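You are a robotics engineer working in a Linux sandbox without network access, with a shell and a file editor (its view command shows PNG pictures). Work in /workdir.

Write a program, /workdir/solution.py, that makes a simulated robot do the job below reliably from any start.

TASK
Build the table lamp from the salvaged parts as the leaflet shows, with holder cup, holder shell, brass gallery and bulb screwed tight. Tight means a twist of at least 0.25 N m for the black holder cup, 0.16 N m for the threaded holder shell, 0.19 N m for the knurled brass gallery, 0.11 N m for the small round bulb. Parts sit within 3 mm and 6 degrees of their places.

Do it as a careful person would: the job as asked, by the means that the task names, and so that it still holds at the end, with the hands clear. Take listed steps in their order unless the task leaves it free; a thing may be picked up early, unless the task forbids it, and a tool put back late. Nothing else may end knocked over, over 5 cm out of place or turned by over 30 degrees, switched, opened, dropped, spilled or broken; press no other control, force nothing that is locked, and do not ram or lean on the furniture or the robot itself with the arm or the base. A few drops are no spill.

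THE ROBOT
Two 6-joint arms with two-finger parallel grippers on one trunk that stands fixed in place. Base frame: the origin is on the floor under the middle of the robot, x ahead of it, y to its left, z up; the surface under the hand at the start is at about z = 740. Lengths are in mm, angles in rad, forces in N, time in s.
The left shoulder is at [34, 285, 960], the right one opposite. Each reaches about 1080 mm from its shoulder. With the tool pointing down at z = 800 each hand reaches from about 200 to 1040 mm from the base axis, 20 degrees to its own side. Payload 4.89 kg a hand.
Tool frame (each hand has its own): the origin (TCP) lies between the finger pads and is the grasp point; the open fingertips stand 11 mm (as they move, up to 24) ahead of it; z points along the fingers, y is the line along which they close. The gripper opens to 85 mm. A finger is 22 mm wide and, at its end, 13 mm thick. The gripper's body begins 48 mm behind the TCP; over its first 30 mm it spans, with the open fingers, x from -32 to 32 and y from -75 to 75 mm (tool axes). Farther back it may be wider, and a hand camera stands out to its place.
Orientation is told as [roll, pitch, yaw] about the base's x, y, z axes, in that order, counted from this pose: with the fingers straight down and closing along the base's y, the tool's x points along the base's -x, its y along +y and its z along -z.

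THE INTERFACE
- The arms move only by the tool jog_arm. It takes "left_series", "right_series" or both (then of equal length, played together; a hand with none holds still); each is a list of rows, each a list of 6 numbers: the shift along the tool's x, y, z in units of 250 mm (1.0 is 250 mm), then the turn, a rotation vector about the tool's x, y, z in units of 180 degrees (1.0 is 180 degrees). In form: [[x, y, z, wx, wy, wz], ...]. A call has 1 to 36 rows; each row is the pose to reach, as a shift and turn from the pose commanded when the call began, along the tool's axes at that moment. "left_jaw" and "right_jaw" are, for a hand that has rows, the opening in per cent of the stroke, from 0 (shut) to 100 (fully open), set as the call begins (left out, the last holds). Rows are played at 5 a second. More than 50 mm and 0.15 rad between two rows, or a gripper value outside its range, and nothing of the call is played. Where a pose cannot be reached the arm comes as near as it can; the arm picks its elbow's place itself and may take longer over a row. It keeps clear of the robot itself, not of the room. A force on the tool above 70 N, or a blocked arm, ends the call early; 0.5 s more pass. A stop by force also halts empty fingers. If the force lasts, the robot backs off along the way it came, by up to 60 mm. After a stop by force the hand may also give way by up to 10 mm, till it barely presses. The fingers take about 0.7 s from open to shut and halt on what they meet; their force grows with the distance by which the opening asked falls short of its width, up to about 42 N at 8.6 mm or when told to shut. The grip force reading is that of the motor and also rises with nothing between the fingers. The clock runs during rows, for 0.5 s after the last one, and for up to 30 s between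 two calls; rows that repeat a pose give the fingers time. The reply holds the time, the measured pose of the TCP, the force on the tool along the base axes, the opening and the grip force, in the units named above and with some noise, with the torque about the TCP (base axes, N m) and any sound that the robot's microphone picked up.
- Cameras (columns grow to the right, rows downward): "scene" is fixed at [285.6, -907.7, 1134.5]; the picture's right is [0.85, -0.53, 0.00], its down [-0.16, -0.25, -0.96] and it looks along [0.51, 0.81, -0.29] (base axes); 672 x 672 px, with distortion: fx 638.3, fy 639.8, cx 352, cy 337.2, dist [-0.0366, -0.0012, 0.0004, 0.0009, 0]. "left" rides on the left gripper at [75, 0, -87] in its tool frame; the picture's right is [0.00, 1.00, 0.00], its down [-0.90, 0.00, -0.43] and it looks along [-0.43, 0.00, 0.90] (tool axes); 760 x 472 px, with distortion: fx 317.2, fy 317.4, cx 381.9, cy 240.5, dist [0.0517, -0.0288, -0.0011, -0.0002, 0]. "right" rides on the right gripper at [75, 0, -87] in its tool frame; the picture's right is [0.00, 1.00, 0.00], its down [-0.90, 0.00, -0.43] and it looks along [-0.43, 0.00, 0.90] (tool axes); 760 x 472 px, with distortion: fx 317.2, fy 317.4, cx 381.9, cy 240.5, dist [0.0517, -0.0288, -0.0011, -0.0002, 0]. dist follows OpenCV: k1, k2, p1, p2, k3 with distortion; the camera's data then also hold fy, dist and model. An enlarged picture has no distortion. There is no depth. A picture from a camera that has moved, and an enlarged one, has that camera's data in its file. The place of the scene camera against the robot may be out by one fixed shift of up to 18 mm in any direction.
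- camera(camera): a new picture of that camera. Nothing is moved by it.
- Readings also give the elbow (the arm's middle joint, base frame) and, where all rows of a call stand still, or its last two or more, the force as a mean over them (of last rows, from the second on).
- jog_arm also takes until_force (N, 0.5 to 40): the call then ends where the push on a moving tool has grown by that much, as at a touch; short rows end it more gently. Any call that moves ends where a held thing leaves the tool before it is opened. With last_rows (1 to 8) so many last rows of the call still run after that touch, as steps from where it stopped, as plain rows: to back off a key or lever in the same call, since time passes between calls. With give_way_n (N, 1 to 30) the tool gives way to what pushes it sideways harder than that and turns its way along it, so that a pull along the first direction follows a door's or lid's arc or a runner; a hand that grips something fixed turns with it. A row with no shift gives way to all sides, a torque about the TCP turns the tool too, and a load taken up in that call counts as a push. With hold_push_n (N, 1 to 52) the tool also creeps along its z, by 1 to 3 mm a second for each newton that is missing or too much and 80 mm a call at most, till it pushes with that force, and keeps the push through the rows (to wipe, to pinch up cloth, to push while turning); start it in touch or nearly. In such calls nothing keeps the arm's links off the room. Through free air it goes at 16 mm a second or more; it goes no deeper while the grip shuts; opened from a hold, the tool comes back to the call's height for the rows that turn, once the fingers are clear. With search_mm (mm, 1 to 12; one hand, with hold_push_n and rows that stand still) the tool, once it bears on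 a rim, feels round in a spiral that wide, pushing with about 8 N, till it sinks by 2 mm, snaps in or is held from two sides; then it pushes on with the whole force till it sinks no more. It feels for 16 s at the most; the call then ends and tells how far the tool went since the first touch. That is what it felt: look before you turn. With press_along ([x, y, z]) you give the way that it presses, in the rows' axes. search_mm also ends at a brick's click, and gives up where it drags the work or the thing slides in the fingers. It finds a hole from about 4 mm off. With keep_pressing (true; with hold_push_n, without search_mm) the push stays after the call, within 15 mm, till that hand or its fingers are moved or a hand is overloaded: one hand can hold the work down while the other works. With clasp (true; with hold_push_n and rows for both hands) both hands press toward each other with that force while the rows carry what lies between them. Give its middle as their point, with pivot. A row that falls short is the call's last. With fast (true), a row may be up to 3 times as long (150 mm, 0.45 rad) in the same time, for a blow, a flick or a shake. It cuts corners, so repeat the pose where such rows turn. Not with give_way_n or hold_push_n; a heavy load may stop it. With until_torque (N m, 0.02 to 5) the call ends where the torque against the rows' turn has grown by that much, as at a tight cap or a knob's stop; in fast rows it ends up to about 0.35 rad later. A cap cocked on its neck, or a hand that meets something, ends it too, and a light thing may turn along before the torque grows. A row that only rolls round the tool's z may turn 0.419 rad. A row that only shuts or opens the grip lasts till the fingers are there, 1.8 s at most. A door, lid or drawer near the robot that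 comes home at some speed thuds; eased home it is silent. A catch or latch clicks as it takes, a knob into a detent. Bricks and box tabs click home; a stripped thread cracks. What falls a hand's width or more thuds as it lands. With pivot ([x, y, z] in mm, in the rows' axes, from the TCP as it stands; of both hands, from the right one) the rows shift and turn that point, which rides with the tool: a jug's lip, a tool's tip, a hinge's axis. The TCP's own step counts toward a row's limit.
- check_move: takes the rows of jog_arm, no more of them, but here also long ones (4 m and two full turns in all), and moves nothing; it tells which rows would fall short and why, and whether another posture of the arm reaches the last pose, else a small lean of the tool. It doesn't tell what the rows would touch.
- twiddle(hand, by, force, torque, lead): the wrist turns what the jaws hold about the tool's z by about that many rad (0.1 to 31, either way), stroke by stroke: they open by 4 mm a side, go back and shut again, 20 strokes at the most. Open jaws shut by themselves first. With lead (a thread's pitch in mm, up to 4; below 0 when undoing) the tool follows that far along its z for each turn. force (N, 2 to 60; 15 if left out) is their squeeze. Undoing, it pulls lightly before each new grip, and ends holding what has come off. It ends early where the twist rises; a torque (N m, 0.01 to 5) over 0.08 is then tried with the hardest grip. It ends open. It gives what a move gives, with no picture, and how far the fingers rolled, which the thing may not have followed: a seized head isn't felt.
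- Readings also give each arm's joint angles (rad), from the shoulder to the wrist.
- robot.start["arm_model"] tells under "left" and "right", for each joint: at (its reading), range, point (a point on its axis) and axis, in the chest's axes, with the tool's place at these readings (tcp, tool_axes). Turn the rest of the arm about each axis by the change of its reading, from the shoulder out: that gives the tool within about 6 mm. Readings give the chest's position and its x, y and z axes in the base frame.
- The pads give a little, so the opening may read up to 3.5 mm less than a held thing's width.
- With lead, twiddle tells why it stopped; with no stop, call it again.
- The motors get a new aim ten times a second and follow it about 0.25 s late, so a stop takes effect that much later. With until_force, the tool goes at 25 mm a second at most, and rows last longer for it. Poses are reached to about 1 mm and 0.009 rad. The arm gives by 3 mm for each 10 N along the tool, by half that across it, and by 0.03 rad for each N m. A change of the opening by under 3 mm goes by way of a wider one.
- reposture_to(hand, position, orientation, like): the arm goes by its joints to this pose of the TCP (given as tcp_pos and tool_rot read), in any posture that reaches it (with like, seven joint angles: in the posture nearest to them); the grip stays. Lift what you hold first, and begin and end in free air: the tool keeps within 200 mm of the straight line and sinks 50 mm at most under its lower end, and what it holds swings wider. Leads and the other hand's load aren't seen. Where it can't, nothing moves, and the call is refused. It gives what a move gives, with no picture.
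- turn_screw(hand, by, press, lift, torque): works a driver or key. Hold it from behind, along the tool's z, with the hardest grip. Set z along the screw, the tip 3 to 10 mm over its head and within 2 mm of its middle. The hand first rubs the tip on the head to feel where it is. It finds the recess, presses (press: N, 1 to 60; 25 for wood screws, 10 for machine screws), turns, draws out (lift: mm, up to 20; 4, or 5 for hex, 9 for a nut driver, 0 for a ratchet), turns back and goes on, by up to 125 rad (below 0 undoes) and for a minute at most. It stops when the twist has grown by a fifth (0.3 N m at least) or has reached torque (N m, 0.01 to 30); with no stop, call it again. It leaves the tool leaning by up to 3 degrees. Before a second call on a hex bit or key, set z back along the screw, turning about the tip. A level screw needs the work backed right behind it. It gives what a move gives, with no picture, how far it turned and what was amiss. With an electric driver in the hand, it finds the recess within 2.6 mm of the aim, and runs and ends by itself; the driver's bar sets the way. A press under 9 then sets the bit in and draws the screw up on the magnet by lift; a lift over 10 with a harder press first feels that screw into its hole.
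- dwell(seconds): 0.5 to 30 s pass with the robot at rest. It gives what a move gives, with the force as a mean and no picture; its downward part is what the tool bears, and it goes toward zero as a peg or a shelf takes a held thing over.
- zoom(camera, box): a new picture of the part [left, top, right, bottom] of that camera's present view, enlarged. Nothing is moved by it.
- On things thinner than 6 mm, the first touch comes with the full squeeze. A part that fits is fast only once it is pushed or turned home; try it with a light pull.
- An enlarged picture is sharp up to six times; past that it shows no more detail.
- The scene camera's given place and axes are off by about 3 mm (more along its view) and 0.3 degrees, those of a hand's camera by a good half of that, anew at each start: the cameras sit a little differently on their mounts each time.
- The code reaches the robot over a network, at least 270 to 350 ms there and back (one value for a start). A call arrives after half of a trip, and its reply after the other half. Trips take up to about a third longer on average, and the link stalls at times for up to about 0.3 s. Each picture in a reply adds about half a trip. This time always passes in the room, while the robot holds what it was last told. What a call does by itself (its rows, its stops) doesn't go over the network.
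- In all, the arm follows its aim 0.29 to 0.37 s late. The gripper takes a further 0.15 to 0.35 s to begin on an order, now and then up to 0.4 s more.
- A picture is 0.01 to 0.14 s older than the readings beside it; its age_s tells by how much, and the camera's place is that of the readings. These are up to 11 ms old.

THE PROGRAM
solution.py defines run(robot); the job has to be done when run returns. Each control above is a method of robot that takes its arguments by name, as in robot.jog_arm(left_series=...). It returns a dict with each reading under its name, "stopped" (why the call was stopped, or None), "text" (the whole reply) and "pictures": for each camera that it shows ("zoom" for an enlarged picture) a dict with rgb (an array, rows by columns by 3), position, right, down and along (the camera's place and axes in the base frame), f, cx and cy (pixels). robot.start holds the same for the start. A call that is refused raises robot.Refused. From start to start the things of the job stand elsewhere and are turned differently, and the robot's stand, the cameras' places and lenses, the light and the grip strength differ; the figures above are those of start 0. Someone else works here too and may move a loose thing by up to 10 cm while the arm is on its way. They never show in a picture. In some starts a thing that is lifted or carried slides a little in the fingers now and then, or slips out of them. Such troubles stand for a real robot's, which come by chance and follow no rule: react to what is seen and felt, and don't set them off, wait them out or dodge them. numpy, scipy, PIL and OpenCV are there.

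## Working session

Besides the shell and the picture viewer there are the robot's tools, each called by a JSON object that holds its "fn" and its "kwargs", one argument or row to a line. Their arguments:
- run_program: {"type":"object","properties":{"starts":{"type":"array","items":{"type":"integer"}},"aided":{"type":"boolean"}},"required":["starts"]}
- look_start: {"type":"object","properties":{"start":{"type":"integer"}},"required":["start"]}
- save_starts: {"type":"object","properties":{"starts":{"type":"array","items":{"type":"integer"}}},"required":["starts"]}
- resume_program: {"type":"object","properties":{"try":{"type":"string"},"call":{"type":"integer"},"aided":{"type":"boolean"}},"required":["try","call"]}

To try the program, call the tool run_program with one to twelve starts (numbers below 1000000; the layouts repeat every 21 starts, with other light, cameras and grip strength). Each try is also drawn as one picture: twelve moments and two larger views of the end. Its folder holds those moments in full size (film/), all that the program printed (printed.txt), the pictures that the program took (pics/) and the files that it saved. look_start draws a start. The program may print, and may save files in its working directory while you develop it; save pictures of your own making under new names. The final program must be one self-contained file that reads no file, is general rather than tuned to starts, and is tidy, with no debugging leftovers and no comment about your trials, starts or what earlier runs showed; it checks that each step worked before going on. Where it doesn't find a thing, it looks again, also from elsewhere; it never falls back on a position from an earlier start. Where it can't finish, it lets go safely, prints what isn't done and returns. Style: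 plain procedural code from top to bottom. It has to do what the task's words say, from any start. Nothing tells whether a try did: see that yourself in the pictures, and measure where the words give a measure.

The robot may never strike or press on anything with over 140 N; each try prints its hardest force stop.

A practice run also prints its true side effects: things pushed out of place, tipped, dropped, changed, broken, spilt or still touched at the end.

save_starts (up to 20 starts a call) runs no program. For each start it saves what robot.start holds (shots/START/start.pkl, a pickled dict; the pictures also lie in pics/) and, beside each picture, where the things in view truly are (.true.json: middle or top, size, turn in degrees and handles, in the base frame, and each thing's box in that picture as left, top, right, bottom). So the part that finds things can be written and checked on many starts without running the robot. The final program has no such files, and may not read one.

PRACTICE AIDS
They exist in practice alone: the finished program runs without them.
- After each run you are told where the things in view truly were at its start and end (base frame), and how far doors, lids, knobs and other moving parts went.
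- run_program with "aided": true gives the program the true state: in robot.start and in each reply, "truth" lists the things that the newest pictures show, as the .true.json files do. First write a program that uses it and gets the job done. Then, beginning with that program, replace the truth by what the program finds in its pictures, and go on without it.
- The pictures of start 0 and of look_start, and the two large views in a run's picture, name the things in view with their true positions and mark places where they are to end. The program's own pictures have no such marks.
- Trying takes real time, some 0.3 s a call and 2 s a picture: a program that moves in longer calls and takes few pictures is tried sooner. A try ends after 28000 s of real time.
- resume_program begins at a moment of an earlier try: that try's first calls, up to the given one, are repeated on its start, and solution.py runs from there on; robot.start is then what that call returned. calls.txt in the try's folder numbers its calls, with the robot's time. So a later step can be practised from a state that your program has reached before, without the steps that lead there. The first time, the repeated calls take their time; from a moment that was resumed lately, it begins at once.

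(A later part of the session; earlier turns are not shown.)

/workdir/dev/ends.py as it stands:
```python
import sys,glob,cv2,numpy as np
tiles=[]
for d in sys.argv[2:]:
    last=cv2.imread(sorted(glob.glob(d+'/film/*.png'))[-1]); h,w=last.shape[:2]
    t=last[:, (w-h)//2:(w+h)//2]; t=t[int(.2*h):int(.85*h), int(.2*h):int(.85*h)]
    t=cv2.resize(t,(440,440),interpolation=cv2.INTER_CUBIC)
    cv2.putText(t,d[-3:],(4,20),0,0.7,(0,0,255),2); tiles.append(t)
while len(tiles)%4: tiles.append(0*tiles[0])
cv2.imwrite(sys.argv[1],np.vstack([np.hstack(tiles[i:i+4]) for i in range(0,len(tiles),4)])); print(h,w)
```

```bash
cd /workdir && sed -n 900,1320p solution.py
```

```text
def survey(names, offset=0):
    """Looks over the table with both hands and finds these things and all else that is in the way."""
    views = []
    for hand, side in HANDS.items():
        for pose in SURVEY:
            travel(hand, shifted(pose, [offset, 0, 0]) * [1, side, 1, side, 1])
            views.append(look(hand))
    if not table_tint:
        learn_table_tint(views)
        for least in (0.2, 0.3):
            calibrate_cameras(views, find_parts(names, views, least=least))
    found = find_parts(names, views)
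    for name in names:
        if name not in found or np.linalg.norm(found[name] - spots.get(name, found[name])) > 6:
            doubt(name)
    spots.update(found)
    map_clutter(views)


def need(*names):
    """Makes sure that it is known where these things stand, looking again from elsewhere if it isn't."""
    for offset in (0, -50, 40, None):
        missing = [name for name in names if name not in spots]
        if not missing:
            return True
        if offset is None:
            raise LookupError("can't find the " + " and the ".join(missing))
        survey([name for name in PARTS if name not in built and name != load.get("name")], offset)


def still_there(name, view):
    """Measures a thing's spot anew in a view and tells whether it is about the same.

    If the thing is gone, it is looked for in all that the camera sees.
    """
    if edges(name, view, spots[name], 2)["seen"].mean() < 0.4:
        return True
    spot, share = fit_outline(name, [view], spots[name], reach=6)
    if share > 0.35 and np.linalg.norm(spot - spots[name]) < 8:
        spots[name] = spot
        return True
    del spots[name]
    spots.update(find_parts([name], [look(view["hand"])], taken=list(spots.values())))
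    doubt(name)
    return False


def check_lamp(hand):
    if not still_there("base", look(hand, spots["base"], 90)):
        raise RuntimeError("the lamp has been moved")


def hidden_by_lamp(middle, half_width, poses):
    """For each pose, whether the lamp stands between the camera and a place beside the lamp."""
    sight = middle + np.multiply.outer(np.linspace(0, 1, 20), poses[:, :3] + tool_axes(poses) @ CAMERA - middle)
    beside = np.linalg.norm(sight[..., :2] - spots["base"][:2], axis=2)
    return ((beside < np.minimum(half_width + 10, beside[0] - 5)) & (sight[..., 2] < TABLE + lamp_top() + 20)).any(0)


def views_around(middle, half_width):
    """Enlarged views of a point from up to three sides, taken one by one as they are asked for."""
    beside = holding_pose(np.array([25, 0, 178]), middle, TURNS, -30)
    hands = sorted(HANDS, key=lambda hand: np.linalg.norm(pose_of(hand)[:3] - middle))
    for side in sorted(np.split(beside, 3), key=lambda side: abs(side[6, 3] - pose_of(hands[0])[3])):
        cost = np.where(hidden_by_lamp(middle, half_width, side), np.inf, 0.1 * abs(side[:, 3] - side[6, 3]))
        plans = [(*best_turn(hand, [side], 85, posts(), cost), hand) for hand in hands]
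        score, pose, hand = max(plans, key=lambda plan: plan[0] + 10 * (plan[2] == hands[0]))
        if score > 10:
            travel(hand, pose)
            yield look(hand, middle, half_width)


def seen_on_lamp(name):
    """Tells whether the part is seen to sit on the lamp at the right height."""
    part = PARTS[name]
    bottom = spots["base"] + UP * part["rest" if "turns" in part else "seat"]
    for view in views_around(bottom + UP * height(name) / 2, extent(name) + 15):
        spot, share = fit_outline(name, [view], bottom, reach=4, springs=(30, 30, 0.02))
        if marked(name, view, bottom) > 0.7 or share > 0.45 and abs(spot[2] - bottom[2]) < 3:
            return True
        check_lamp(view["hand"])
    return False


# ---------------------------------------------------------------- handling

def reach_down(hand, name, pose):
    """Lowers the open hand gently toward a thing, and takes it back up if it meets something."""
    start = pose_of(hand)
    if go(hand, pose, until_force=8):
        doubt(name)
        go(hand, start)
        raise RuntimeError("the hand met something on its way down to the " + name)


def close_on(hand, name, grip, bottom, lean=0):
    """Lowers the open hand to the grip pose and shuts it. Tells whether it has the thing."""
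    reach_down(hand, name, shifted(grip, UP * 2))
    settle(hand, grip, 0.7)
    set_jaws(hand, 0)
    if abs(gap_of(hand) - PARTS[name]["width"]) < (6 if lean else 3):
        tcp, axes = tool_of(hand)
        load.update(hand=hand, name=name, tilt=grip[4] + lean, offset=(bottom - tcp) @ axes * [1, 0, 1])
        del spots[name]
        return True
    set_jaws(hand, opening(name))
    doubt(name)
    go(hand, shifted(grip, UP * hover_height(name)))
    return False


def pick_up(hand, name, grip):
    """Goes to the thing, checks on the way down that it is still there, and grips it. Tells whether it has it."""
    turn, tilt = grip[3:]
    travel(hand, shifted(grip, UP * hover_height(name)), jaws=opening(name))
    if not still_there(name, look(hand)):
        return False
    near = full_height(name) + 10 - PARTS[name]["tips"][bool(tilt)]
    reach_down(hand, name, holding_pose(grip_offset(name, tilt), spots[name] + UP * near, turn, tilt))
    if not still_there(name, look(hand, spots[name] + UP * height(name) / 2, radius(name) + 20)):
        go(hand, shifted(grip, UP * hover_height(name)))
        return False
    grip = holding_pose(grip_offset(name, tilt), spots[name], turn, tilt)
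    settle(hand, shifted(grip, UP * near), 1.0)
    return close_on(hand, name, grip, spots[name])


def load_spot():
    """Where the carried thing's bottom is."""
    tcp, axes = tool_of(load["hand"])
    return tcp + axes @ load["offset"]


def measure_load():
    """Looks where the carried part is in the fingers now; it may have slid down in them."""
    hand, name = load["hand"], load["name"]
    view = look(hand, load_spot() + UP * height(name) / 2, radius(name) + height(name) / 4 + 12)
    sideways = 0.05 if load["tilt"] else 3
    fits = [fit_outline(name, [view], load_spot() - UP * slide, 5, (sideways, sideways, 0.05)) for slide in (0, 6)]
    spot, share = max(fits, key=lambda fit: fit[1])
    if share > 0.3:
        tcp, axes = tool_of(hand)
        load["offset"] = (spot - tcp) @ axes


def let_go(hand, name, clear_level):
    """Opens the jaws and draws the hand back till the fingertips are above clear_level."""
    load.clear()
    set_jaws(hand, min(PARTS[name]["width"] + 12, 85))
    pose = pose_of(hand)
    if pose[4] > 10:
        pose = shifted(pose, -45 * tool_axes(pose)[:, 2])
        go(hand, pose, step=15)
    go(hand, shifted(pose, UP * max(clear_level + 25 - pose[2], 0)), step=25)


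def set_down(places):
    """Sets the carried thing on the first of these spots that the hand reaches, as upright as the hand can turn it."""
    hand, name, tilt = load["hand"], load["name"], min(load["tilt"], 65)
    axes = tool_axes(np.array([0, 0, 0, 0, tilt]))
    points = load_points() @ axes.T
    foot = np.r_[points.mean(0)[:2], points[:, 2].min()] @ axes
    for spot in places:
        score, pose = plan_pick(hand, name, spot, tilt, foot)
        if score > -np.inf:
            break
    else:
        raise RuntimeError("there is no free place for the " + name)
    go(hand, shifted(pose_of(hand), UP * 15), step=8)
    travel(hand, shifted(pose, UP * 50), low=True)
    go(hand, shifted(pose, -UP * 8), step=3, until_force=6)
    if pose_of(hand)[2] > pose[2] + 20:
        raise RuntimeError("something is in the way of the " + name)
    spots[name] = spot
    let_go(hand, name, TABLE + full_height(name))


def stand_up(name):
    """Looks closely at a part that has moved. If it has fallen, it is turned toward upright and set down again."""
    views = list(views_around(spots[name] + UP * radius(name), extent(name) + 25))
    spot, share = fit_posture(name, views, spots[name]) if views else (None, 0)
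    if share < 0.5:
        ruled_out[name].append(spots.pop(name))
        return
    spots[name], lean = under_middle(name, spot), np.degrees(np.arccos(np.clip(axis_of(spot)[2], -1, 1)))
    if lean < 10 and spot[2] < TABLE + 4:
        doubtful.remove(name)
        return
    score, hand, grip = plan_righting(name, spot, lean)
    if score == -np.inf:
        raise LookupError("can't get at the fallen " + name)
    travel(hand, shifted(grip, UP * 70), jaws=opening(name))
    settle(hand, shifted(grip, UP * min(extent(name) + 15, 70)), 1.0)
    if close_on(hand, name, grip, spot[:3], lean):
        set_down(free_spots(name, (spot[:3] + [780, 0, TABLE]) / 2, 70))


def shift(name, suits):
    """Moves a part to the nearest spot with which suits() holds. Tells whether there is such a spot."""
    plan = plan_shift(name, suits)
    if plan and name in doubtful:
        stand_up(name)
    elif plan and pick_up(plan[0], name, plan[1]):
        set_down([plan[2]])
    return bool(plan)


def slide_lamp(suits):
    """Slides the lamp to a spot with which suits() holds, or first clears the way. Tells whether there is a way.

    The base is heavy for a grip on its thin rod, so the hand takes its weight but hardly lifts it off the table.
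    """
    plan = plan_slide(suits) if "ball" not in built else None
    if not plan:
        return False
    hand, grip, goal = plan
    if in_the_way(goal):
        name = in_the_way(goal)[0]
        return shift(name, lambda: name not in in_the_way(goal) and np.linalg.norm(spots[name] - goal) > 130)
    if pick_up(hand, "base", grip):
        start, way = pose_of(hand), (goal - load_spot()) * [1, 1, 0]
        go(hand, shifted(start, UP * 8), step=4)
        go(hand, shifted(start, way + UP * 8), step=6)
        go(hand, shifted(start, way - UP * 8), step=3, until_force=8)
        spots["base"] = np.r_[load_spot()[:2], TABLE]
        let_go(hand, "base", TABLE + ROD_TOP)
    return True


def make_way(name):
    """Moves the part, the lamp or a neighbour, so that the part can be fetched. Tells whether there is a way."""
    def suits():
        return prospect(name) > 15 and lamp_in_reach(2)

    for other in sorted(spots, key=lambda other: np.linalg.norm(spots[other] - spots[name])):
        if other == "base":
            moved = slide_lamp(suits)
        else:
            moved = (other == name or supposing({other: NOWHERE}, suits)) and shift(other, suits)
        if moved:
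            return True
    return False


def bring_lamp_in_reach():
    """Takes a step toward a spot where the threaded parts can be turned. Tells whether that was needed and possible."""
    return not lamp_in_reach(8) and slide_lamp(lambda: lamp_in_reach(20))


def prepare(name):
    """Makes way for a part that the grown lamp would hide from the hands. Tells whether nothing is left to do."""
    need("base", name)
    return not (bring_lamp_in_reach() or prospect(name) == -np.inf and make_way(name))


# ---------------------------------------------------------------- building

def lower_onto_lamp():
    """Lowers the carried part till it rests, feeling for the way where it bears on a rim. Tells whether it does."""
    hand, part = load["hand"], PARTS[load["name"]]
    entry, rest = TABLE + part["entry"], TABLE + part.get("rest", part["seat"])
    touched = go(hand, shifted(pose_of(hand), UP * (entry - 7 - load_spot()[2])), step=3, until_force=4)
    for searches in range(4):
        if rest + 2 < load_spot()[2] < entry - 3.5 or not (touched or searches):
            go(hand, shifted(pose_of(hand), UP * (rest - 10 - load_spot()[2])), step=5, until_force=6, give_way_n=2)
        if load_spot()[2] < rest + 3 or searches == 3:
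            return load_spot()[2] < rest + 3
        jog(hand, np.zeros((5, 6)), hold_push_n=8, search_mm=4, press_along=(-UP @ tool_of(hand)[1]).tolist())


def put_on():
    """Carries the part over the lamp, sets it on and lets go."""
    hand, name, tilt = load["hand"], load["name"], load["tilt"]
    part = PARTS[name]
    go(hand, shifted(pose_of(hand), UP * hover_height(name)), step=20)
    for _ in range(4):
        need("base")
        score, home = plan_place(hand, name, spots["base"], tilt)
        if score == -np.inf:
            break
        over = holding_pose(load["offset"], spots["base"] + UP * (part["entry"] + 22), home[3], tilt)
        travel(hand, shifted(over, 110 * backward(over)))
        if not still_there("base", look(hand, spots["base"], 90)):
            continue
        measure_load()
        go(hand, holding_pose(load["offset"], spots["base"] + UP * (part["entry"] + 15), home[3], tilt))
        settle(hand, holding_pose(load["offset"], spots["base"] + UP * (part["entry"] + 5), home[3], tilt), 0.4)
        if lower_onto_lamp():
            let_go(hand, name, TABLE + max(lamp_top(), top_on_lamp(name)))
            return
        go(hand, shifted(pose_of(hand), UP * (TABLE + part["entry"] + 20 - load_spot()[2])), step=5, give_way_n=2)
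    raise RuntimeError("the %s doesn't go on the lamp" % name)


def roll(hand, angle, row_angle=0.41, **options):
    """Rolls the hand about its own axis. Gives whether it was stopped early and the turns that it made."""
    rows = np.zeros((int(np.ceil(abs(angle) / row_angle)), 6))
    rows[:, 5] = np.linspace(0, angle, len(rows) + 1)[1:] / np.pi
    before = pose_of(hand)[3]
    return jog(hand, rows, **options), (before - pose_of(hand)[3]) / 360


def screw_tight(name):
    """Turns the part down stroke by stroke, each centred anew on the lamp, and then slowly up to its torque."""
    part, offset = PARTS[name], grip_offset(name, 0)
    (tight, aim), wide = part["torque"], min(part["width"] + 16, 85)
    margin, hand = plan_screwing(name, spots["base"])
    if margin < 0:
        raise LookupError("the lamp is out of reach")
    over = holding_pose(offset, spots["base"] + UP * (part["rest"] + height(name) + 12 - part["tips"][0]), 0, 0)
    over[3] = 160 - arm_at(hand, over)[1]
    travel(hand, over, jaws=wide)
    stops = 0
    while turned.setdefault(name, 0.0) < part["turns"] + 2:
        check_lamp(hand)
        level = np.interp(turned[name], [0, part["turns"]], [part["rest"], part["seat"]])
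        settle(hand, holding_pose(offset, spots["base"] + UP * level, over[3], 0))
        set_jaws(hand, 0)
        if abs(gap_of(hand) - part["width"]) > 3:
            raise RuntimeError("the fingers don't find the %s on the lamp" % name)
        if stops:
            stopped, stroke = roll(hand, 3.0, 0.1, hold_push_n=8, until_torque=aim)
        else:
            stopped, stroke = roll(hand, 5.55, hold_push_n=5, until_torque=0.7 * aim)
        twist = -reading[hand + "_torque"][2]
        stops = stops + 1 if stopped else 0
        turned[name] += stroke
        if stops > 1 and turned[name] < part["turns"] - 0.4:
            turned[name] += roll(hand, -2 * np.pi * stroke - 0.01)[1]
            raise RuntimeError("the %s binds before it is home" % name)
        if stops > 3 or stops > 1 and twist > tight + 0.02:
            print("The %s is screwed home; the twist reads %.2f N m." % (name, twist))
            let_go(hand, name, TABLE + lamp_top())
            return
        set_jaws(hand, wide)
        roll(hand, -2 * np.pi * stroke - 0.01)
    raise LookupError("the %s turns without getting tight" % name)


def fetch(name):
    """Takes the part to the lamp, or first does what that needs."""
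    need(name)
    if name in doubtful:
        stand_up(name)
        return
    if bring_lamp_in_reach():
        return
    score, hand, grip = plan_transfer(name, spots["base"])
    if score == -np.inf and not make_way(name):
        raise LookupError("can't get at the " + name)
    if score > -np.inf and pick_up(hand, name, grip):
        put_on()


def make_safe():
    """Sets what is being carried down somewhere else, opens the jaws and lifts the hands gently clear of the lamp."""
    if load:
        here = load_spot()
        set_down([spot for spot in free_spots(load["name"], here) if np.linalg.norm((spot - here)[:2]) > 80])
    for hand in HANDS:
        set_jaws(hand, min(gap_of(hand) + 14, 85))
        go(hand, raised(hand, pose_of(hand), TABLE + lamp_top() + 40), until_force=6)


def advance(name):
    """Takes the next step toward getting the part on the lamp and tight. Tells whether it is."""
    need("base")
    if name not in built and name not in spots and seen_on_lamp(name):
        built.append(name)
    if name not in built:
        fetch(name)
    elif "turns" in PARTS[name]:
        screw_tight(name)
    return name in built


def park():
    make_safe()
    for hand in HANDS:
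        travel(hand, parking(hand))
    return True


def keep_at(step, *arguments):
    """Repeats a step till it tells that it is done.

    After a trouble it makes things safe and surveys them anew, as one that has been moved may have caused it.
    """
    troubled = False
    for _ in range(24):
        try:
            if troubled:
                make_safe()
            if troubled and spots:
                survey(list(spots))
            troubled = False
            if step(*arguments):
                return True
        except (RuntimeError, robot.Refused) as trouble:
            print("Trying again:", trouble)
            troubled = True
    return False


def run(real_robot):
    global robot
    robot = real_robot
    note(robot.start)
    to_do = list(PARTS)[1:]
    try:
        keep_at(need, *PARTS)
        for name in to_do:
            keep_at(prepare, name)
        while to_do and keep_at(advance, to_do[0]):
            del to_do[0]
    except Exception as trouble:
        print("Stopped:", trouble)
    if not keep_at(park):
        to_do.append("taking the hands away")
    print("Not done: " + ", ".join(to_do) if to_do else "The lamp is built.")
```

{"fn": "run_program", "kwargs": {
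  "starts": [609,610,611,612,613,614,615,616,617,618,619,620],
  "aided": false
}}

```text
start 609: the program ran to its end; ended at 1162 s after 539 calls; force stops 0; side effects: none; picture: runs/032_start609/film.png
truly, at the start (base frame, mm): cast iron lamp base middle [823.0, -72.0, 816.0], turned -95.0 degrees; brass foot cup middle [749.0, 319.0, 746.0], turned 39.0 degrees; turned oak barrel middle [665.0, -306.0, 752.0], turned 100.0 degrees; brown reel insulator middle [726.0, 192.0, 754.0], turned -59.0 degrees; white porcelain disc middle [725.0, -197.0, 747.0], turned -7.0 degrees; green glazed ball middle [618.0, -41.0, 754.0], turned 66.0 degrees; brass neck sleeve middle [651.0, -177.0, 747.0], turned -59.0 degrees; porcelain holder insert middle [816.0, -354.0, 753.0], turned -23.0 degrees; cream glass shade middle [701.0, -484.0, 780.0], turned -121.0 degrees; black holder cup middle [778.0, -278.0, 754.0], turned 74.0 degrees; threaded holder shell middle [854.0, 147.0, 759.0], turned -60.0 degrees; knurled brass gallery middle [904.0, -454.0, 748.0], turned 14.0 degrees; small round bulb middle [711.0, -22.0, 776.0], turned 88.0 degrees; wooden bulb stand middle [880.0, 40.0, 751.0], turned -90.0 degrees
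truly, at the end (base frame, mm): cast iron lamp base middle [823.0, -73.0, 816.0], turned -95.0 degrees; brass foot cup middle [821.0, -72.0, 768.0], turned 128.0 degrees; turned oak barrel middle [822.0, -73.0, 786.0], turned 90.0 degrees; brown reel insulator middle [821.0, -73.0, 812.0], turned -56.0 degrees; white porcelain disc middle [821.0, -72.0, 833.0], turned -6.0 degrees; green glazed ball middle [821.0, -73.0, 854.0], turned 66.0 degrees; brass neck sleeve middle [822.0, -73.0, 875.0], turned -58.0 degrees; cream glass shade middle [822.0, -73.0, 969.0], turned -121.0 degrees; black holder cup middle [821.0, -73.0, 896.0], turned 37.0 degrees; threaded holder shell middle [821.0, -73.0, 923.0], turned -75.0 degrees; knurled brass gallery middle [821.0, -73.0, 927.0], turned 173.0 degrees; small round bulb middle [821.0, -73.0, 957.0], turned 78.0 degrees
The holder cup is screwed home; the twist reads 0.30 N m.
The shell is screwed home; the twist reads 0.28 N m.
The gallery is screwed home; the twist reads 0.30 N m.
The bulb is screwed home; the twist reads 0.16 N m.
The lamp is built.

start 610: the program ran to its end; ended at 1263 s after 628 calls; force stops 0; side effects: none; picture: runs/032_start610/film.png
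truly, at the start (base frame, mm): cast iron lamp base middle [838.0, -111.0, 816.0], turned 95.0 degrees; brass foot cup middle [791.0, 65.0, 746.0], turned 35.0 degrees; turned oak barrel middle [665.0, -163.0, 752.0], turned -111.0 degrees; brown reel insulator middle [684.0, -36.0, 754.0], turned 152.0 degrees; white porcelain disc middle [785.0, -298.0, 747.0], turned -112.0 degrees; green glazed ball middle [693.0, 126.0, 754.0], turned 105.0 degrees; brass neck sleeve middle [873.0, 129.0, 747.0], turned 13.0 degrees; porcelain holder insert middle [635.0, -257.0, 753.0], turned 123.0 degrees; cream glass shade middle [681.0, -481.0, 780.0], turned 54.0 degrees; black holder cup middle [876.0, -246.0, 754.0], turned 40.0 degrees; threaded holder shell middle [662.0, 59.0, 759.0], turned 11.0 degrees; knurled brass gallery middle [687.0, -367.0, 748.0], turned -124.0 degrees; small round bulb middle [827.0, 194.0, 776.0], turned -64.0 degrees
truly, at the end (base frame, mm): cast iron lamp base middle [838.0, -109.0, 816.0], turned 94.0 degrees; brass foot cup middle [840.0, -108.0, 768.0], turned 48.0 degrees; turned oak barrel middle [840.0, -109.0, 786.0], turned -125.0 degrees; brown reel insulator middle [841.0, -109.0, 812.0], turned 85.0 degrees; white porcelain disc middle [840.0, -108.0, 833.0], turned -114.0 degrees; green glazed ball middle [840.0, -109.0, 854.0], turned 104.0 degrees; brass neck sleeve middle [840.0, -108.0, 875.0], turned -38.0 degrees; cream glass shade middle [841.0, -109.0, 969.0], turned 54.0 degrees; black holder cup middle [840.0, -109.0, 896.0], turned 5.0 degrees; threaded holder shell middle [840.0, -109.0, 923.0], turned 1.0 degrees; knurled brass gallery middle [840.0, -109.0, 927.0], turned 41.0 degrees; small round bulb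 middle [840.0, -109.0, 957.0], turned -67.0 degrees
Trying again: the reel slipped out of the fingers
The holder cup is screwed home; the twist reads 0.35 N m.
The shell is screwed home; the twist reads 0.25 N m.
The gallery is screwed home; the twist reads 0.27 N m.
The bulb is screwed home; the twist reads 0.20 N m.
The lamp is built.

start 611: the program ran to its end; ended at 1072 s after 531 calls; force stops 0; side effects: none; picture: runs/032_start611/film.png
truly, at the start (base frame, mm): cast iron lamp base middle [840.0, -153.0, 816.0], turned -106.0 degrees; brass foot cup middle [602.0, -87.0, 746.0], turned 43.0 degrees; turned oak barrel middle [844.0, -507.0, 752.0], turned 137.0 degrees; brown reel insulator middle [828.0, 136.0, 754.0], turned -65.0 degrees; white porcelain disc middle [857.0, -417.0, 747.0], turned -78.0 degrees; green glazed ball middle [688.0, -36.0, 754.0], turned 101.0 degrees; brass neck sleeve middle [710.0, -172.0, 747.0], turned 128.0 degrees; porcelain holder insert middle [660.0, -403.0, 753.0], turned -114.0 degrees; cream glass shade middle [630.0, -261.0, 780.0], turned -58.0 degrees; black holder cup middle [737.0, -285.0, 754.0], turned 102.0 degrees; threaded holder shell middle [707.0, 196.0, 759.0], turned -85.0 degrees; knurled brass gallery middle [742.0, -547.0, 748.0], turned 150.0 degrees; small round bulb middle [719.0, 42.0, 776.0], turned 19.0 degrees; wooden bulb stand middle [880.0, -10.0, 751.0], turned -90.0 degrees
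truly, at the end (base frame, mm): cast iron lamp base middle [844.0, -147.0, 816.0], turned -117.0 degrees; brass foot cup middle [842.0, -146.0, 768.0], turned 52.0 degrees; turned oak barrel middle [842.0, -146.0, 786.0], turned 128.0 degrees; brown reel insulator middle [843.0, -147.0, 812.0], turned -74.0 degrees; white porcelain disc middle [842.0, -146.0, 833.0], turned -90.0 degrees; green glazed ball middle [842.0, -146.0, 854.0], turned 90.0 degrees; brass neck sleeve middle [843.0, -147.0, 875.0], turned 118.0 degrees; cream glass shade middle [843.0, -146.0, 969.0], turned -53.0 degrees; black holder cup middle [842.0, -146.0, 896.0], turned 50.0 degrees; threaded holder shell middle [842.0, -146.0, 923.0], turned -114.0 degrees; knurled brass gallery middle [842.0, -146.0, 927.0], turned -51.0 degrees; small round bulb middle [842.0, -146.0, 957.0], turned 9.0 degrees
The holder cup is screwed home; the twist reads 0.36 N m.
The shell is screwed home; the twist reads 0.31 N m.
The gallery is screwed home; the twist reads 0.29 N m.
The bulb is screwed home; the twist reads 0.22 N m.
The lamp is built.

start 612: the program ran to its end; ended at 1016 s after 502 calls; force stops 0; side effects: none; picture: runs/032_start612/film.png
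truly, at the start (base frame, mm): cast iron lamp base middle [718.0, -187.0, 816.0], turned -86.0 degrees; brass foot cup middle [762.0, 83.0, 746.0], turned -170.0 degrees; turned oak barrel middle [767.0, -518.0, 752.0], turned 31.0 degrees; brown reel insulator middle [889.0, 197.0, 754.0], turned 49.0 degrees; white porcelain disc middle [860.0, -278.0, 747.0], turned -126.0 degrees; green glazed ball middle [876.0, -158.0, 754.0], turned 116.0 degrees; brass neck sleeve middle [609.0, -25.0, 747.0], turned 31.0 degrees; porcelain holder insert middle [757.0, -449.0, 753.0], turned -173.0 degrees; cream glass shade middle [663.0, -382.0, 780.0], turned -149.0 degrees; black holder cup middle [591.0, -124.0, 754.0], turned -26.0 degrees; threaded holder shell middle [737.0, 196.0, 759.0], turned 157.0 degrees; knurled brass gallery middle [790.0, -365.0, 748.0], turned -72.0 degrees; small round bulb middle [716.0, -22.0, 776.0], turned -10.0 degrees
truly, at the end (base frame, mm): cast iron lamp base middle [718.0, -187.0, 816.0], turned -87.0 degrees; brass foot cup middle [716.0, -187.0, 768.0], turned -171.0 degrees; turned oak barrel middle [716.0, -188.0, 786.0], turned 28.0 degrees; brown reel insulator middle [716.0, -188.0, 812.0], turned 49.0 degrees; white porcelain disc middle [715.0, -188.0, 833.0], turned -127.0 degrees; green glazed ball middle [716.0, -187.0, 854.0], turned 116.0 degrees; brass neck sleeve middle [716.0, -188.0, 875.0], turned 32.0 degrees; cream glass shade middle [716.0, -187.0, 969.0], turned -148.0 degrees; black holder cup middle [716.0, -187.0, 896.0], turned -58.0 degrees; threaded holder shell middle [716.0, -187.0, 923.0], turned 154.0 degrees; knurled brass gallery middle [716.0, -187.0, 927.0], turned 106.0 degrees;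 small round bulb middle [716.0, -187.0, 957.0], turned -13.0 degrees
The holder cup is screwed home; the twist reads 0.30 N m.
The shell is screwed home; the twist reads 0.24 N m.
The gallery is screwed home; the twist reads 0.24 N m.
The bulb is screwed home; the twist reads 0.18 N m.
The lamp is built.

start 613: the program ran to its end; ended at 1062 s after 502 calls; force stops 0; side effects: none; picture: runs/032_start613/film.png
truly, at the start (base frame, mm): cast iron lamp base middle [731.0, -30.0, 816.0], turned -177.0 degrees; brass foot cup middle [791.0, 132.0, 746.0], turned -126.0 degrees; turned oak barrel middle [682.0, 107.0, 752.0], turned -47.0 degrees; brown reel insulator middle [859.0, 3.0, 754.0], turned 0.0 degrees; white porcelain disc middle [775.0, -408.0, 747.0], turned -88.0 degrees; green glazed ball middle [610.0, -105.0, 754.0], turned -18.0 degrees; brass neck sleeve middle [689.0, 224.0, 747.0], turned -108.0 degrees; porcelain holder insert middle [848.0, -250.0, 753.0], turned -124.0 degrees; cream glass shade middle [833.0, -168.0, 780.0], turned -48.0 degrees; black holder cup middle [742.0, -272.0, 754.0], turned -12.0 degrees; threaded holder shell middle [663.0, 380.0, 759.0], turned 71.0 degrees; knurled brass gallery middle [864.0, -357.0, 748.0], turned -151.0 degrees; small round bulb middle [824.0, 262.0, 776.0], turned -162.0 degrees; wooden bulb stand middle [880.0, 140.0, 751.0], turned -90.0 degrees
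truly, at the end (base frame, mm): cast iron lamp base middle [732.0, -29.0, 816.0], turned -176.0 degrees; brass foot cup middle [733.0, -27.0, 768.0], turned -125.0 degrees; turned oak barrel middle [732.0, -26.0, 786.0], turned -46.0 degrees; brown reel insulator middle [732.0, -28.0, 812.0], turned 0.0 degrees; white porcelain disc middle [732.0, -26.0, 833.0], turned -87.0 degrees; green glazed ball middle [733.0, -27.0, 854.0], turned -17.0 degrees; brass neck sleeve middle [732.0, -27.0, 875.0], turned -107.0 degrees; cream glass shade middle [732.0, -26.0, 969.0], turned -48.0 degrees; black holder cup middle [732.0, -27.0, 896.0], turned -66.0 degrees; threaded holder shell middle [732.0, -27.0, 923.0], turned 58.0 degrees; knurled brass gallery middle [732.0, -27.0, 927.0], turned 17.0 degrees; small round bulb middle [732.0, -27.0, 957.0], turned -168.0 degrees
The holder cup is screwed home; the twist reads 0.33 N m.
The shell is screwed home; the twist reads 0.28 N m.
The gallery is screwed home; the twist reads 0.30 N m.
The bulb is screwed home; the twist reads 0.20 N m.
The lamp is built.

start 614: the program ran to its end; ended at 1161 s after 598 calls; force stops 0; side effects: none; picture: runs/032_start614/film.png
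truly, at the start (base frame, mm): cast iron lamp base middle [854.0, 57.0, 816.0], turned -10.0 degrees; brass foot cup middle [851.0, 322.0, 746.0], turned 125.0 degrees; turned oak barrel middle [841.0, -173.0, 752.0], turned -110.0 degrees; brown reel insulator middle [634.0, 414.0, 754.0], turned -46.0 degrees; white porcelain disc middle [667.0, -149.0, 747.0], turned 23.0 degrees; green glazed ball middle [738.0, 71.0, 754.0], turned 90.0 degrees; brass neck sleeve middle [692.0, 324.0, 747.0], turned 124.0 degrees; porcelain holder insert middle [597.0, -18.0, 753.0], turned 64.0 degrees; cream glass shade middle [709.0, -308.0, 780.0], turned -50.0 degrees; black holder cup middle [916.0, -78.0, 754.0], turned -162.0 degrees; threaded holder shell middle [675.0, 146.0, 759.0], turned -170.0 degrees; knurled brass gallery middle [818.0, -93.0, 748.0], turned 13.0 degrees; small round bulb middle [693.0, 253.0, 776.0], turned 27.0 degrees
truly, at the end (base frame, mm): cast iron lamp base middle [817.0, 73.0, 816.0], turned -5.0 degrees; brass foot cup middle [817.0, 71.0, 768.0], turned 123.0 degrees; turned oak barrel middle [817.0, 71.0, 786.0], turned -109.0 degrees; brown reel insulator middle [817.0, 71.0, 812.0], turned -47.0 degrees; white porcelain disc middle [817.0, 71.0, 833.0], turned 22.0 degrees; green glazed ball middle [817.0, 71.0, 854.0], turned 30.0 degrees; brass neck sleeve middle [817.0, 72.0, 875.0], turned 123.0 degrees; cream glass shade middle [817.0, 71.0, 969.0], turned -50.0 degrees; black holder cup middle [817.0, 71.0, 896.0], turned 156.0 degrees; threaded holder shell middle [817.0, 71.0, 923.0], turned 125.0 degrees; knurled brass gallery middle [817.0, 71.0, 927.0], turned 172.0 degrees; small round bulb middle [817.0, 71.0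, 957.0], turned 20.0 degrees
The holder cup is screwed home; the twist reads 0.31 N m.
The shell is screwed home; the twist reads 0.27 N m.
The gallery is screwed home; the twist reads 0.23 N m.
The bulb is screwed home; the twist reads 0.20 N m.
The lamp is built.

start 615: the program ran to its end; ended at 1168 s after 589 calls; force stops 0; side effects: none; picture: runs/032_start615/film.png
truly, at the start (base frame, mm): cast iron lamp base middle [728.0, -23.0, 816.0], turned -22.0 degrees; brass foot cup middle [694.0, 335.0, 746.0], turned -80.0 degrees; turned oak barrel middle [710.0, -373.0, 752.0], turned -171.0 degrees; brown reel insulator middle [707.0, 220.0, 754.0], turned 157.0 degrees; white porcelain disc middle [662.0, -190.0, 747.0], turned 2.0 degrees; green glazed ball middle [994.0, -60.0, 754.0], turned -121.0 degrees; brass neck sleeve middle [916.0, -92.0, 747.0], turned -111.0 degrees; porcelain holder insert middle [721.0, -486.0, 753.0], turned -155.0 degrees; cream glass shade middle [852.0, -243.0, 780.0], turned 95.0 degrees; black holder cup middle [758.0, -196.0, 754.0], turned 78.0 degrees; threaded holder shell middle [806.0, 157.0, 759.0], turned -137.0 degrees; knurled brass gallery middle [888.0, -373.0, 748.0], turned 8.0 degrees; small round bulb middle [863.0, 54.0, 776.0], turned 38.0 degrees
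truly, at the end (base frame, mm): cast iron lamp base middle [728.0, -24.0, 816.0], turned -22.0 degrees; brass foot cup middle [728.0, -26.0, 768.0], turned 2.0 degrees; turned oak barrel middle [728.0, -25.0, 786.0], turned 133.0 degrees; brown reel insulator middle [728.0, -25.0, 812.0], turned 157.0 degrees; white porcelain disc middle [727.0, -25.0, 833.0], turned 3.0 degrees; green glazed ball middle [728.0, -25.0, 854.0], turned -120.0 degrees; brass neck sleeve middle [728.0, -26.0, 875.0], turned -108.0 degrees; cream glass shade middle [728.0, -26.0, 969.0], turned 94.0 degrees; black holder cup middle [728.0, -25.0, 896.0], turned 40.0 degrees; threaded holder shell middle [728.0, -25.0, 923.0], turned -148.0 degrees; knurled brass gallery middle [728.0, -25.0, 927.0], turned 179.0 degrees; small round bulb middle [728.0, -25.0, 957.0], turned 39.0 degrees
The holder cup is screwed home; the twist reads 0.34 N m.
The shell is screwed home; the twist reads 0.28 N m.
The gallery is screwed home; the twist reads 0.27 N m.
The bulb is screwed home; the twist reads 0.16 N m.
The lamp is built.

start 616: the program ran to its end; ended at 1222 s after 595 calls; force stops 0; side effects: none; picture: runs/032_start616/film.png
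truly, at the start (base frame, mm): cast iron lamp base middle [856.0, 96.0, 816.0], turned -77.0 degrees; brass foot cup middle [749.0, 244.0, 746.0], turned -141.0 degrees; turned oak barrel middle [704.0, -227.0, 752.0], turned -141.0 degrees; brown reel insulator middle [892.0, 435.0, 754.0], turned -87.0 degrees; white porcelain disc middle [1024.0, 24.0, 747.0], turned -51.0 degrees; green glazed ball middle [1025.0, -69.0, 754.0], turned -136.0 degrees; brass neck sleeve middle [729.0, -43.0, 747.0], turned 51.0 degrees; porcelain holder insert middle [861.0, -229.0, 753.0], turned 80.0 degrees; cream glass shade middle [928.0, -85.0, 780.0], turned -22.0 degrees; black holder cup middle [793.0, -308.0, 754.0], turned -20.0 degrees; threaded holder shell middle [735.0, 363.0, 759.0], turned 22.0 degrees; knurled brass gallery middle [790.0, -177.0, 748.0], turned -4.0 degrees; small round bulb middle [927.0, 258.0, 776.0], turned -118.0 degrees
truly, at the end (base frame, mm): cast iron lamp base middle [834.0, 105.0, 816.0], turned -78.0 degrees; brass foot cup middle [831.0, 105.0, 768.0], turned -151.0 degrees; turned oak barrel middle [832.0, 105.0, 786.0], turned -141.0 degrees; brown reel insulator middle [832.0, 105.0, 812.0], turned -97.0 degrees; white porcelain disc middle [832.0, 104.0, 833.0], turned -50.0 degrees; green glazed ball middle [832.0, 105.0, 854.0], turned -136.0 degrees; brass neck sleeve middle [832.0, 104.0, 875.0], turned 51.0 degrees; cream glass shade middle [832.0, 104.0, 969.0], turned -53.0 degrees; black holder cup middle [832.0, 105.0, 896.0], turned -111.0 degrees; threaded holder shell middle [832.0, 105.0, 923.0], turned 13.0 degrees; knurled brass gallery middle [832.0, 105.0, 927.0], turned 164.0 degrees; small round bulb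 middle [832.0, 105.0, 957.0], turned -119.0 degrees
The holder cup is screwed home; the twist reads 0.39 N m.
The shell is screwed home; the twist reads 0.30 N m.
The gallery is screwed home; the twist reads 0.29 N m.
The bulb is screwed home; the twist reads 0.18 N m.
The lamp is built.

start 617: the program ran to its end; ended at 1211 s after 590 calls; force stops 0; side effects: none; picture: runs/032_start617/film.png
truly, at the start (base frame, mm): cast iron lamp base middle [761.0, -30.0, 816.0], turned 4.0 degrees; brass foot cup middle [735.0, 292.0, 746.0], turned -49.0 degrees; turned oak barrel middle [704.0, -155.0, 752.0], turned 94.0 degrees; brown reel insulator middle [923.0, 282.0, 754.0], turned 96.0 degrees; white porcelain disc middle [616.0, 85.0, 747.0], turned -29.0 degrees; green glazed ball middle [650.0, -4.0, 754.0], turned -68.0 degrees; brass neck sleeve middle [938.0, 23.0, 747.0], turned -177.0 degrees; porcelain holder insert middle [618.0, -243.0, 753.0], turned 59.0 degrees; cream glass shade middle [790.0, -181.0, 780.0], turned -122.0 degrees; black holder cup middle [882.0, -88.0, 754.0], turned -85.0 degrees; threaded holder shell middle [783.0, 97.0, 759.0], turned -122.0 degrees; knurled brass gallery middle [639.0, -398.0, 748.0], turned -82.0 degrees; small round bulb middle [944.0, 186.0, 776.0], turned 134.0 degrees; wooden bulb stand middle [880.0, 90.0, 751.0], turned -90.0 degrees
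truly, at the end (base frame, mm): cast iron lamp base middle [761.0, -29.0, 816.0], turned 4.0 degrees; brass foot cup middle [761.0, -32.0, 768.0], turned -8.0 degrees; turned oak barrel middle [761.0, -31.0, 786.0], turned 105.0 degrees; brown reel insulator middle [761.0, -32.0, 812.0], turned 96.0 degrees; white porcelain disc middle [761.0, -31.0, 833.0], turned -29.0 degrees; green glazed ball middle [761.0, -31.0, 854.0], turned -68.0 degrees; brass neck sleeve middle [761.0, -31.0, 875.0], turned -176.0 degrees; cream glass shade middle [760.0, -31.0, 969.0], turned -122.0 degrees; black holder cup middle [761.0, -31.0, 896.0], turned -121.0 degrees; threaded holder shell middle [761.0, -31.0, 923.0], turned -128.0 degrees; knurled brass gallery middle [761.0, -31.0, 927.0], turned 88.0 degrees; small round bulb middle [761.0, -31.0, 957.0], turned 131.0 degrees
The holder cup is screwed home; the twist reads 0.36 N m.
The shell is screwed home; the twist reads 0.29 N m.
The gallery is screwed home; the twist reads 0.31 N m.
The bulb is screwed home; the twist reads 0.21 N m.
The lamp is built.

start 618: the program ran to its end; ended at 1168 s after 571 calls; force stops 0; side effects: none; picture: runs/032_start618/film.png
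truly, at the start (base frame, mm): cast iron lamp base middle [695.0, 155.0, 816.0], turned -173.0 degrees; brass foot cup middle [847.0, 1.0, 746.0], turned 176.0 degrees; turned oak barrel middle [713.0, -237.0, 752.0], turned -164.0 degrees; brown reel insulator middle [696.0, 317.0, 754.0], turned -119.0 degrees; white porcelain disc middle [684.0, -351.0, 747.0], turned -23.0 degrees; green glazed ball middle [567.0, 106.0, 754.0], turned 16.0 degrees; brass neck sleeve middle [657.0, -30.0, 747.0], turned 93.0 degrees; porcelain holder insert middle [565.0, -6.0, 753.0], turned -32.0 degrees; cream glass shade middle [611.0, -172.0, 780.0], turned 21.0 degrees; black holder cup middle [866.0, 88.0, 754.0], turned 142.0 degrees; threaded holder shell middle [800.0, 436.0, 759.0], turned -93.0 degrees; knurled brass gallery middle [760.0, -137.0, 748.0], turned 12.0 degrees; small round bulb middle [605.0, 276.0, 776.0], turned 167.0 degrees
truly, at the end (base frame, mm): cast iron lamp base middle [695.0, 155.0, 816.0], turned -173.0 degrees; brass foot cup middle [695.0, 158.0, 768.0], turned -174.0 degrees; turned oak barrel middle [695.0, 158.0, 786.0], turned 135.0 degrees; brown reel insulator middle [695.0, 157.0, 812.0], turned -149.0 degrees; white porcelain disc middle [695.0, 157.0, 833.0], turned -24.0 degrees; green glazed ball middle [695.0, 157.0, 854.0], turned 15.0 degrees; brass neck sleeve middle [695.0, 157.0, 875.0], turned 93.0 degrees; cream glass shade middle [695.0, 157.0, 969.0], turned 22.0 degrees; black holder cup middle [695.0, 157.0, 896.0], turned 93.0 degrees; threaded holder shell middle [695.0, 157.0, 923.0], turned -104.0 degrees; knurled brass gallery middle [695.0, 157.0, 927.0], turned 176.0 degrees; small round bulb middle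 [695.0, 157.0, 957.0], turned 162.0 degrees
The holder cup is screwed home; the twist reads 0.32 N m.
The shell is screwed home; the twist reads 0.24 N m.
The gallery is screwed home; the twist reads 0.28 N m.
The bulb is screwed home; the twist reads 0.18 N m.
The lamp is built.

start 619: the program ran to its end; ended at 1160 s after 574 calls; force stops 0; side effects: none; picture: runs/032_start619/film.png
truly, at the start (base frame, mm): cast iron lamp base middle [823.0, 47.0, 816.0], turned 11.0 degrees; brass foot cup middle [652.0, 117.0, 746.0], turned -104.0 degrees; turned oak barrel middle [680.0, -168.0, 752.0], turned 87.0 degrees; brown reel insulator middle [835.0, 185.0, 754.0], turned -137.0 degrees; white porcelain disc middle [807.0, -301.0, 747.0], turned -53.0 degrees; green glazed ball middle [739.0, 245.0, 754.0], turned 178.0 degrees; brass neck sleeve middle [888.0, 314.0, 747.0], turned -148.0 degrees; porcelain holder insert middle [718.0, -245.0, 753.0], turned -2.0 degrees; cream glass shade middle [890.0, -278.0, 780.0], turned -65.0 degrees; black holder cup middle [914.0, -86.0, 754.0], turned 29.0 degrees; threaded holder shell middle [680.0, 355.0, 759.0], turned 73.0 degrees; knurled brass gallery middle [695.0, -19.0, 748.0], turned -75.0 degrees; small round bulb middle [966.0, 92.0, 776.0], turned 138.0 degrees
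truly, at the end (base frame, mm): cast iron lamp base middle [801.0, 42.0, 816.0], turned 9.0 degrees; brass foot cup middle [802.0, 40.0, 768.0], turned -35.0 degrees; turned oak barrel middle [802.0, 40.0, 786.0], turned 96.0 degrees; brown reel insulator middle [802.0, 40.0, 812.0], turned -137.0 degrees; white porcelain disc middle [801.0, 40.0, 833.0], turned -53.0 degrees; green glazed ball middle [801.0, 41.0, 854.0], turned 177.0 degrees; brass neck sleeve middle [801.0, 40.0, 875.0], turned -149.0 degrees; cream glass shade middle [801.0, 41.0, 969.0], turned -74.0 degrees; black holder cup middle [801.0, 40.0, 896.0], turned -1.0 degrees; threaded holder shell middle [801.0, 40.0, 923.0], turned 71.0 degrees; knurled brass gallery middle [801.0, 40.0, 927.0], turned 93.0 degrees; small round bulb middle [801.0, 40.0, 957.0], turned 139.0 degrees
The holder cup is screwed home; the twist reads 0.35 N m.
The shell is screwed home; the twist reads 0.24 N m.
The gallery is screwed home; the twist reads 0.28 N m.
The bulb is screwed home; the twist reads 0.21 N m.
The lamp is built.

start 620: the program ran to its end; ended at 1096 s after 552 calls; force stops 0; side effects: none; picture: runs/032_start620/film.png
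truly, at the start (base frame, mm): cast iron lamp base middle [795.0, -39.0, 816.0], turned 173.0 degrees; brass foot cup middle [649.0, 241.0, 746.0], turned -86.0 degrees; turned oak barrel middle [679.0, -383.0, 752.0], turned 177.0 degrees; brown reel insulator middle [710.0, 125.0, 754.0], turned 122.0 degrees; white porcelain disc middle [664.0, -154.0, 747.0], turned 75.0 degrees; green glazed ball middle [631.0, 143.0, 754.0], turned -136.0 degrees; brass neck sleeve middle [608.0, 43.0, 747.0], turned 80.0 degrees; porcelain holder insert middle [633.0, -231.0, 753.0], turned -60.0 degrees; cream glass shade middle [761.0, -392.0, 780.0], turned 36.0 degrees; black holder cup middle [858.0, -249.0, 754.0], turned 65.0 degrees; threaded holder shell middle [763.0, 266.0, 759.0], turned 13.0 degrees; knurled brass gallery middle [717.0, -268.0, 748.0], turned 98.0 degrees; small round bulb middle [885.0, 193.0, 776.0], turned 141.0 degrees; wooden bulb stand middle [880.0, 90.0, 751.0], turned -90.0 degrees
truly, at the end (base frame, mm): cast iron lamp base middle [795.0, -37.0, 816.0], turned 172.0 degrees; brass foot cup middle [795.0, -35.0, 768.0], turned -88.0 degrees; turned oak barrel middle [795.0, -35.0, 786.0], turned 175.0 degrees; brown reel insulator middle [795.0, -36.0, 812.0], turned 121.0 degrees; white porcelain disc middle [795.0, -35.0, 833.0], turned 73.0 degrees; green glazed ball middle [796.0, -35.0, 854.0], turned -137.0 degrees; brass neck sleeve middle [794.0, -35.0, 875.0], turned 77.0 degrees; cream glass shade middle [794.0, -35.0, 969.0], turned 36.0 degrees; black holder cup middle [795.0, -35.0, 896.0], turned 23.0 degrees; threaded holder shell middle [795.0, -35.0, 923.0], turned -1.0 degrees; knurled brass gallery middle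 [795.0, -35.0, 927.0], turned -92.0 degrees; small round bulb middle [795.0, -35.0, 957.0], turned 149.0 degrees
The holder cup is screwed home; the twist reads 0.32 N m.
The shell is screwed home; the twist reads 0.29 N m.
The gallery is screwed home; the twist reads 0.28 N m.
The bulb is screwed home; the twist reads 0.19 N m.
The lamp is built.
```

```bash
cd /workdir && python3 dev/ends.py pics/ends032.png runs/032_* && python3 -c "
for n in (63007,63016,63005): print(n, n%21)"
```

```text
400 640
63007 7
63016 16
63005 5
```

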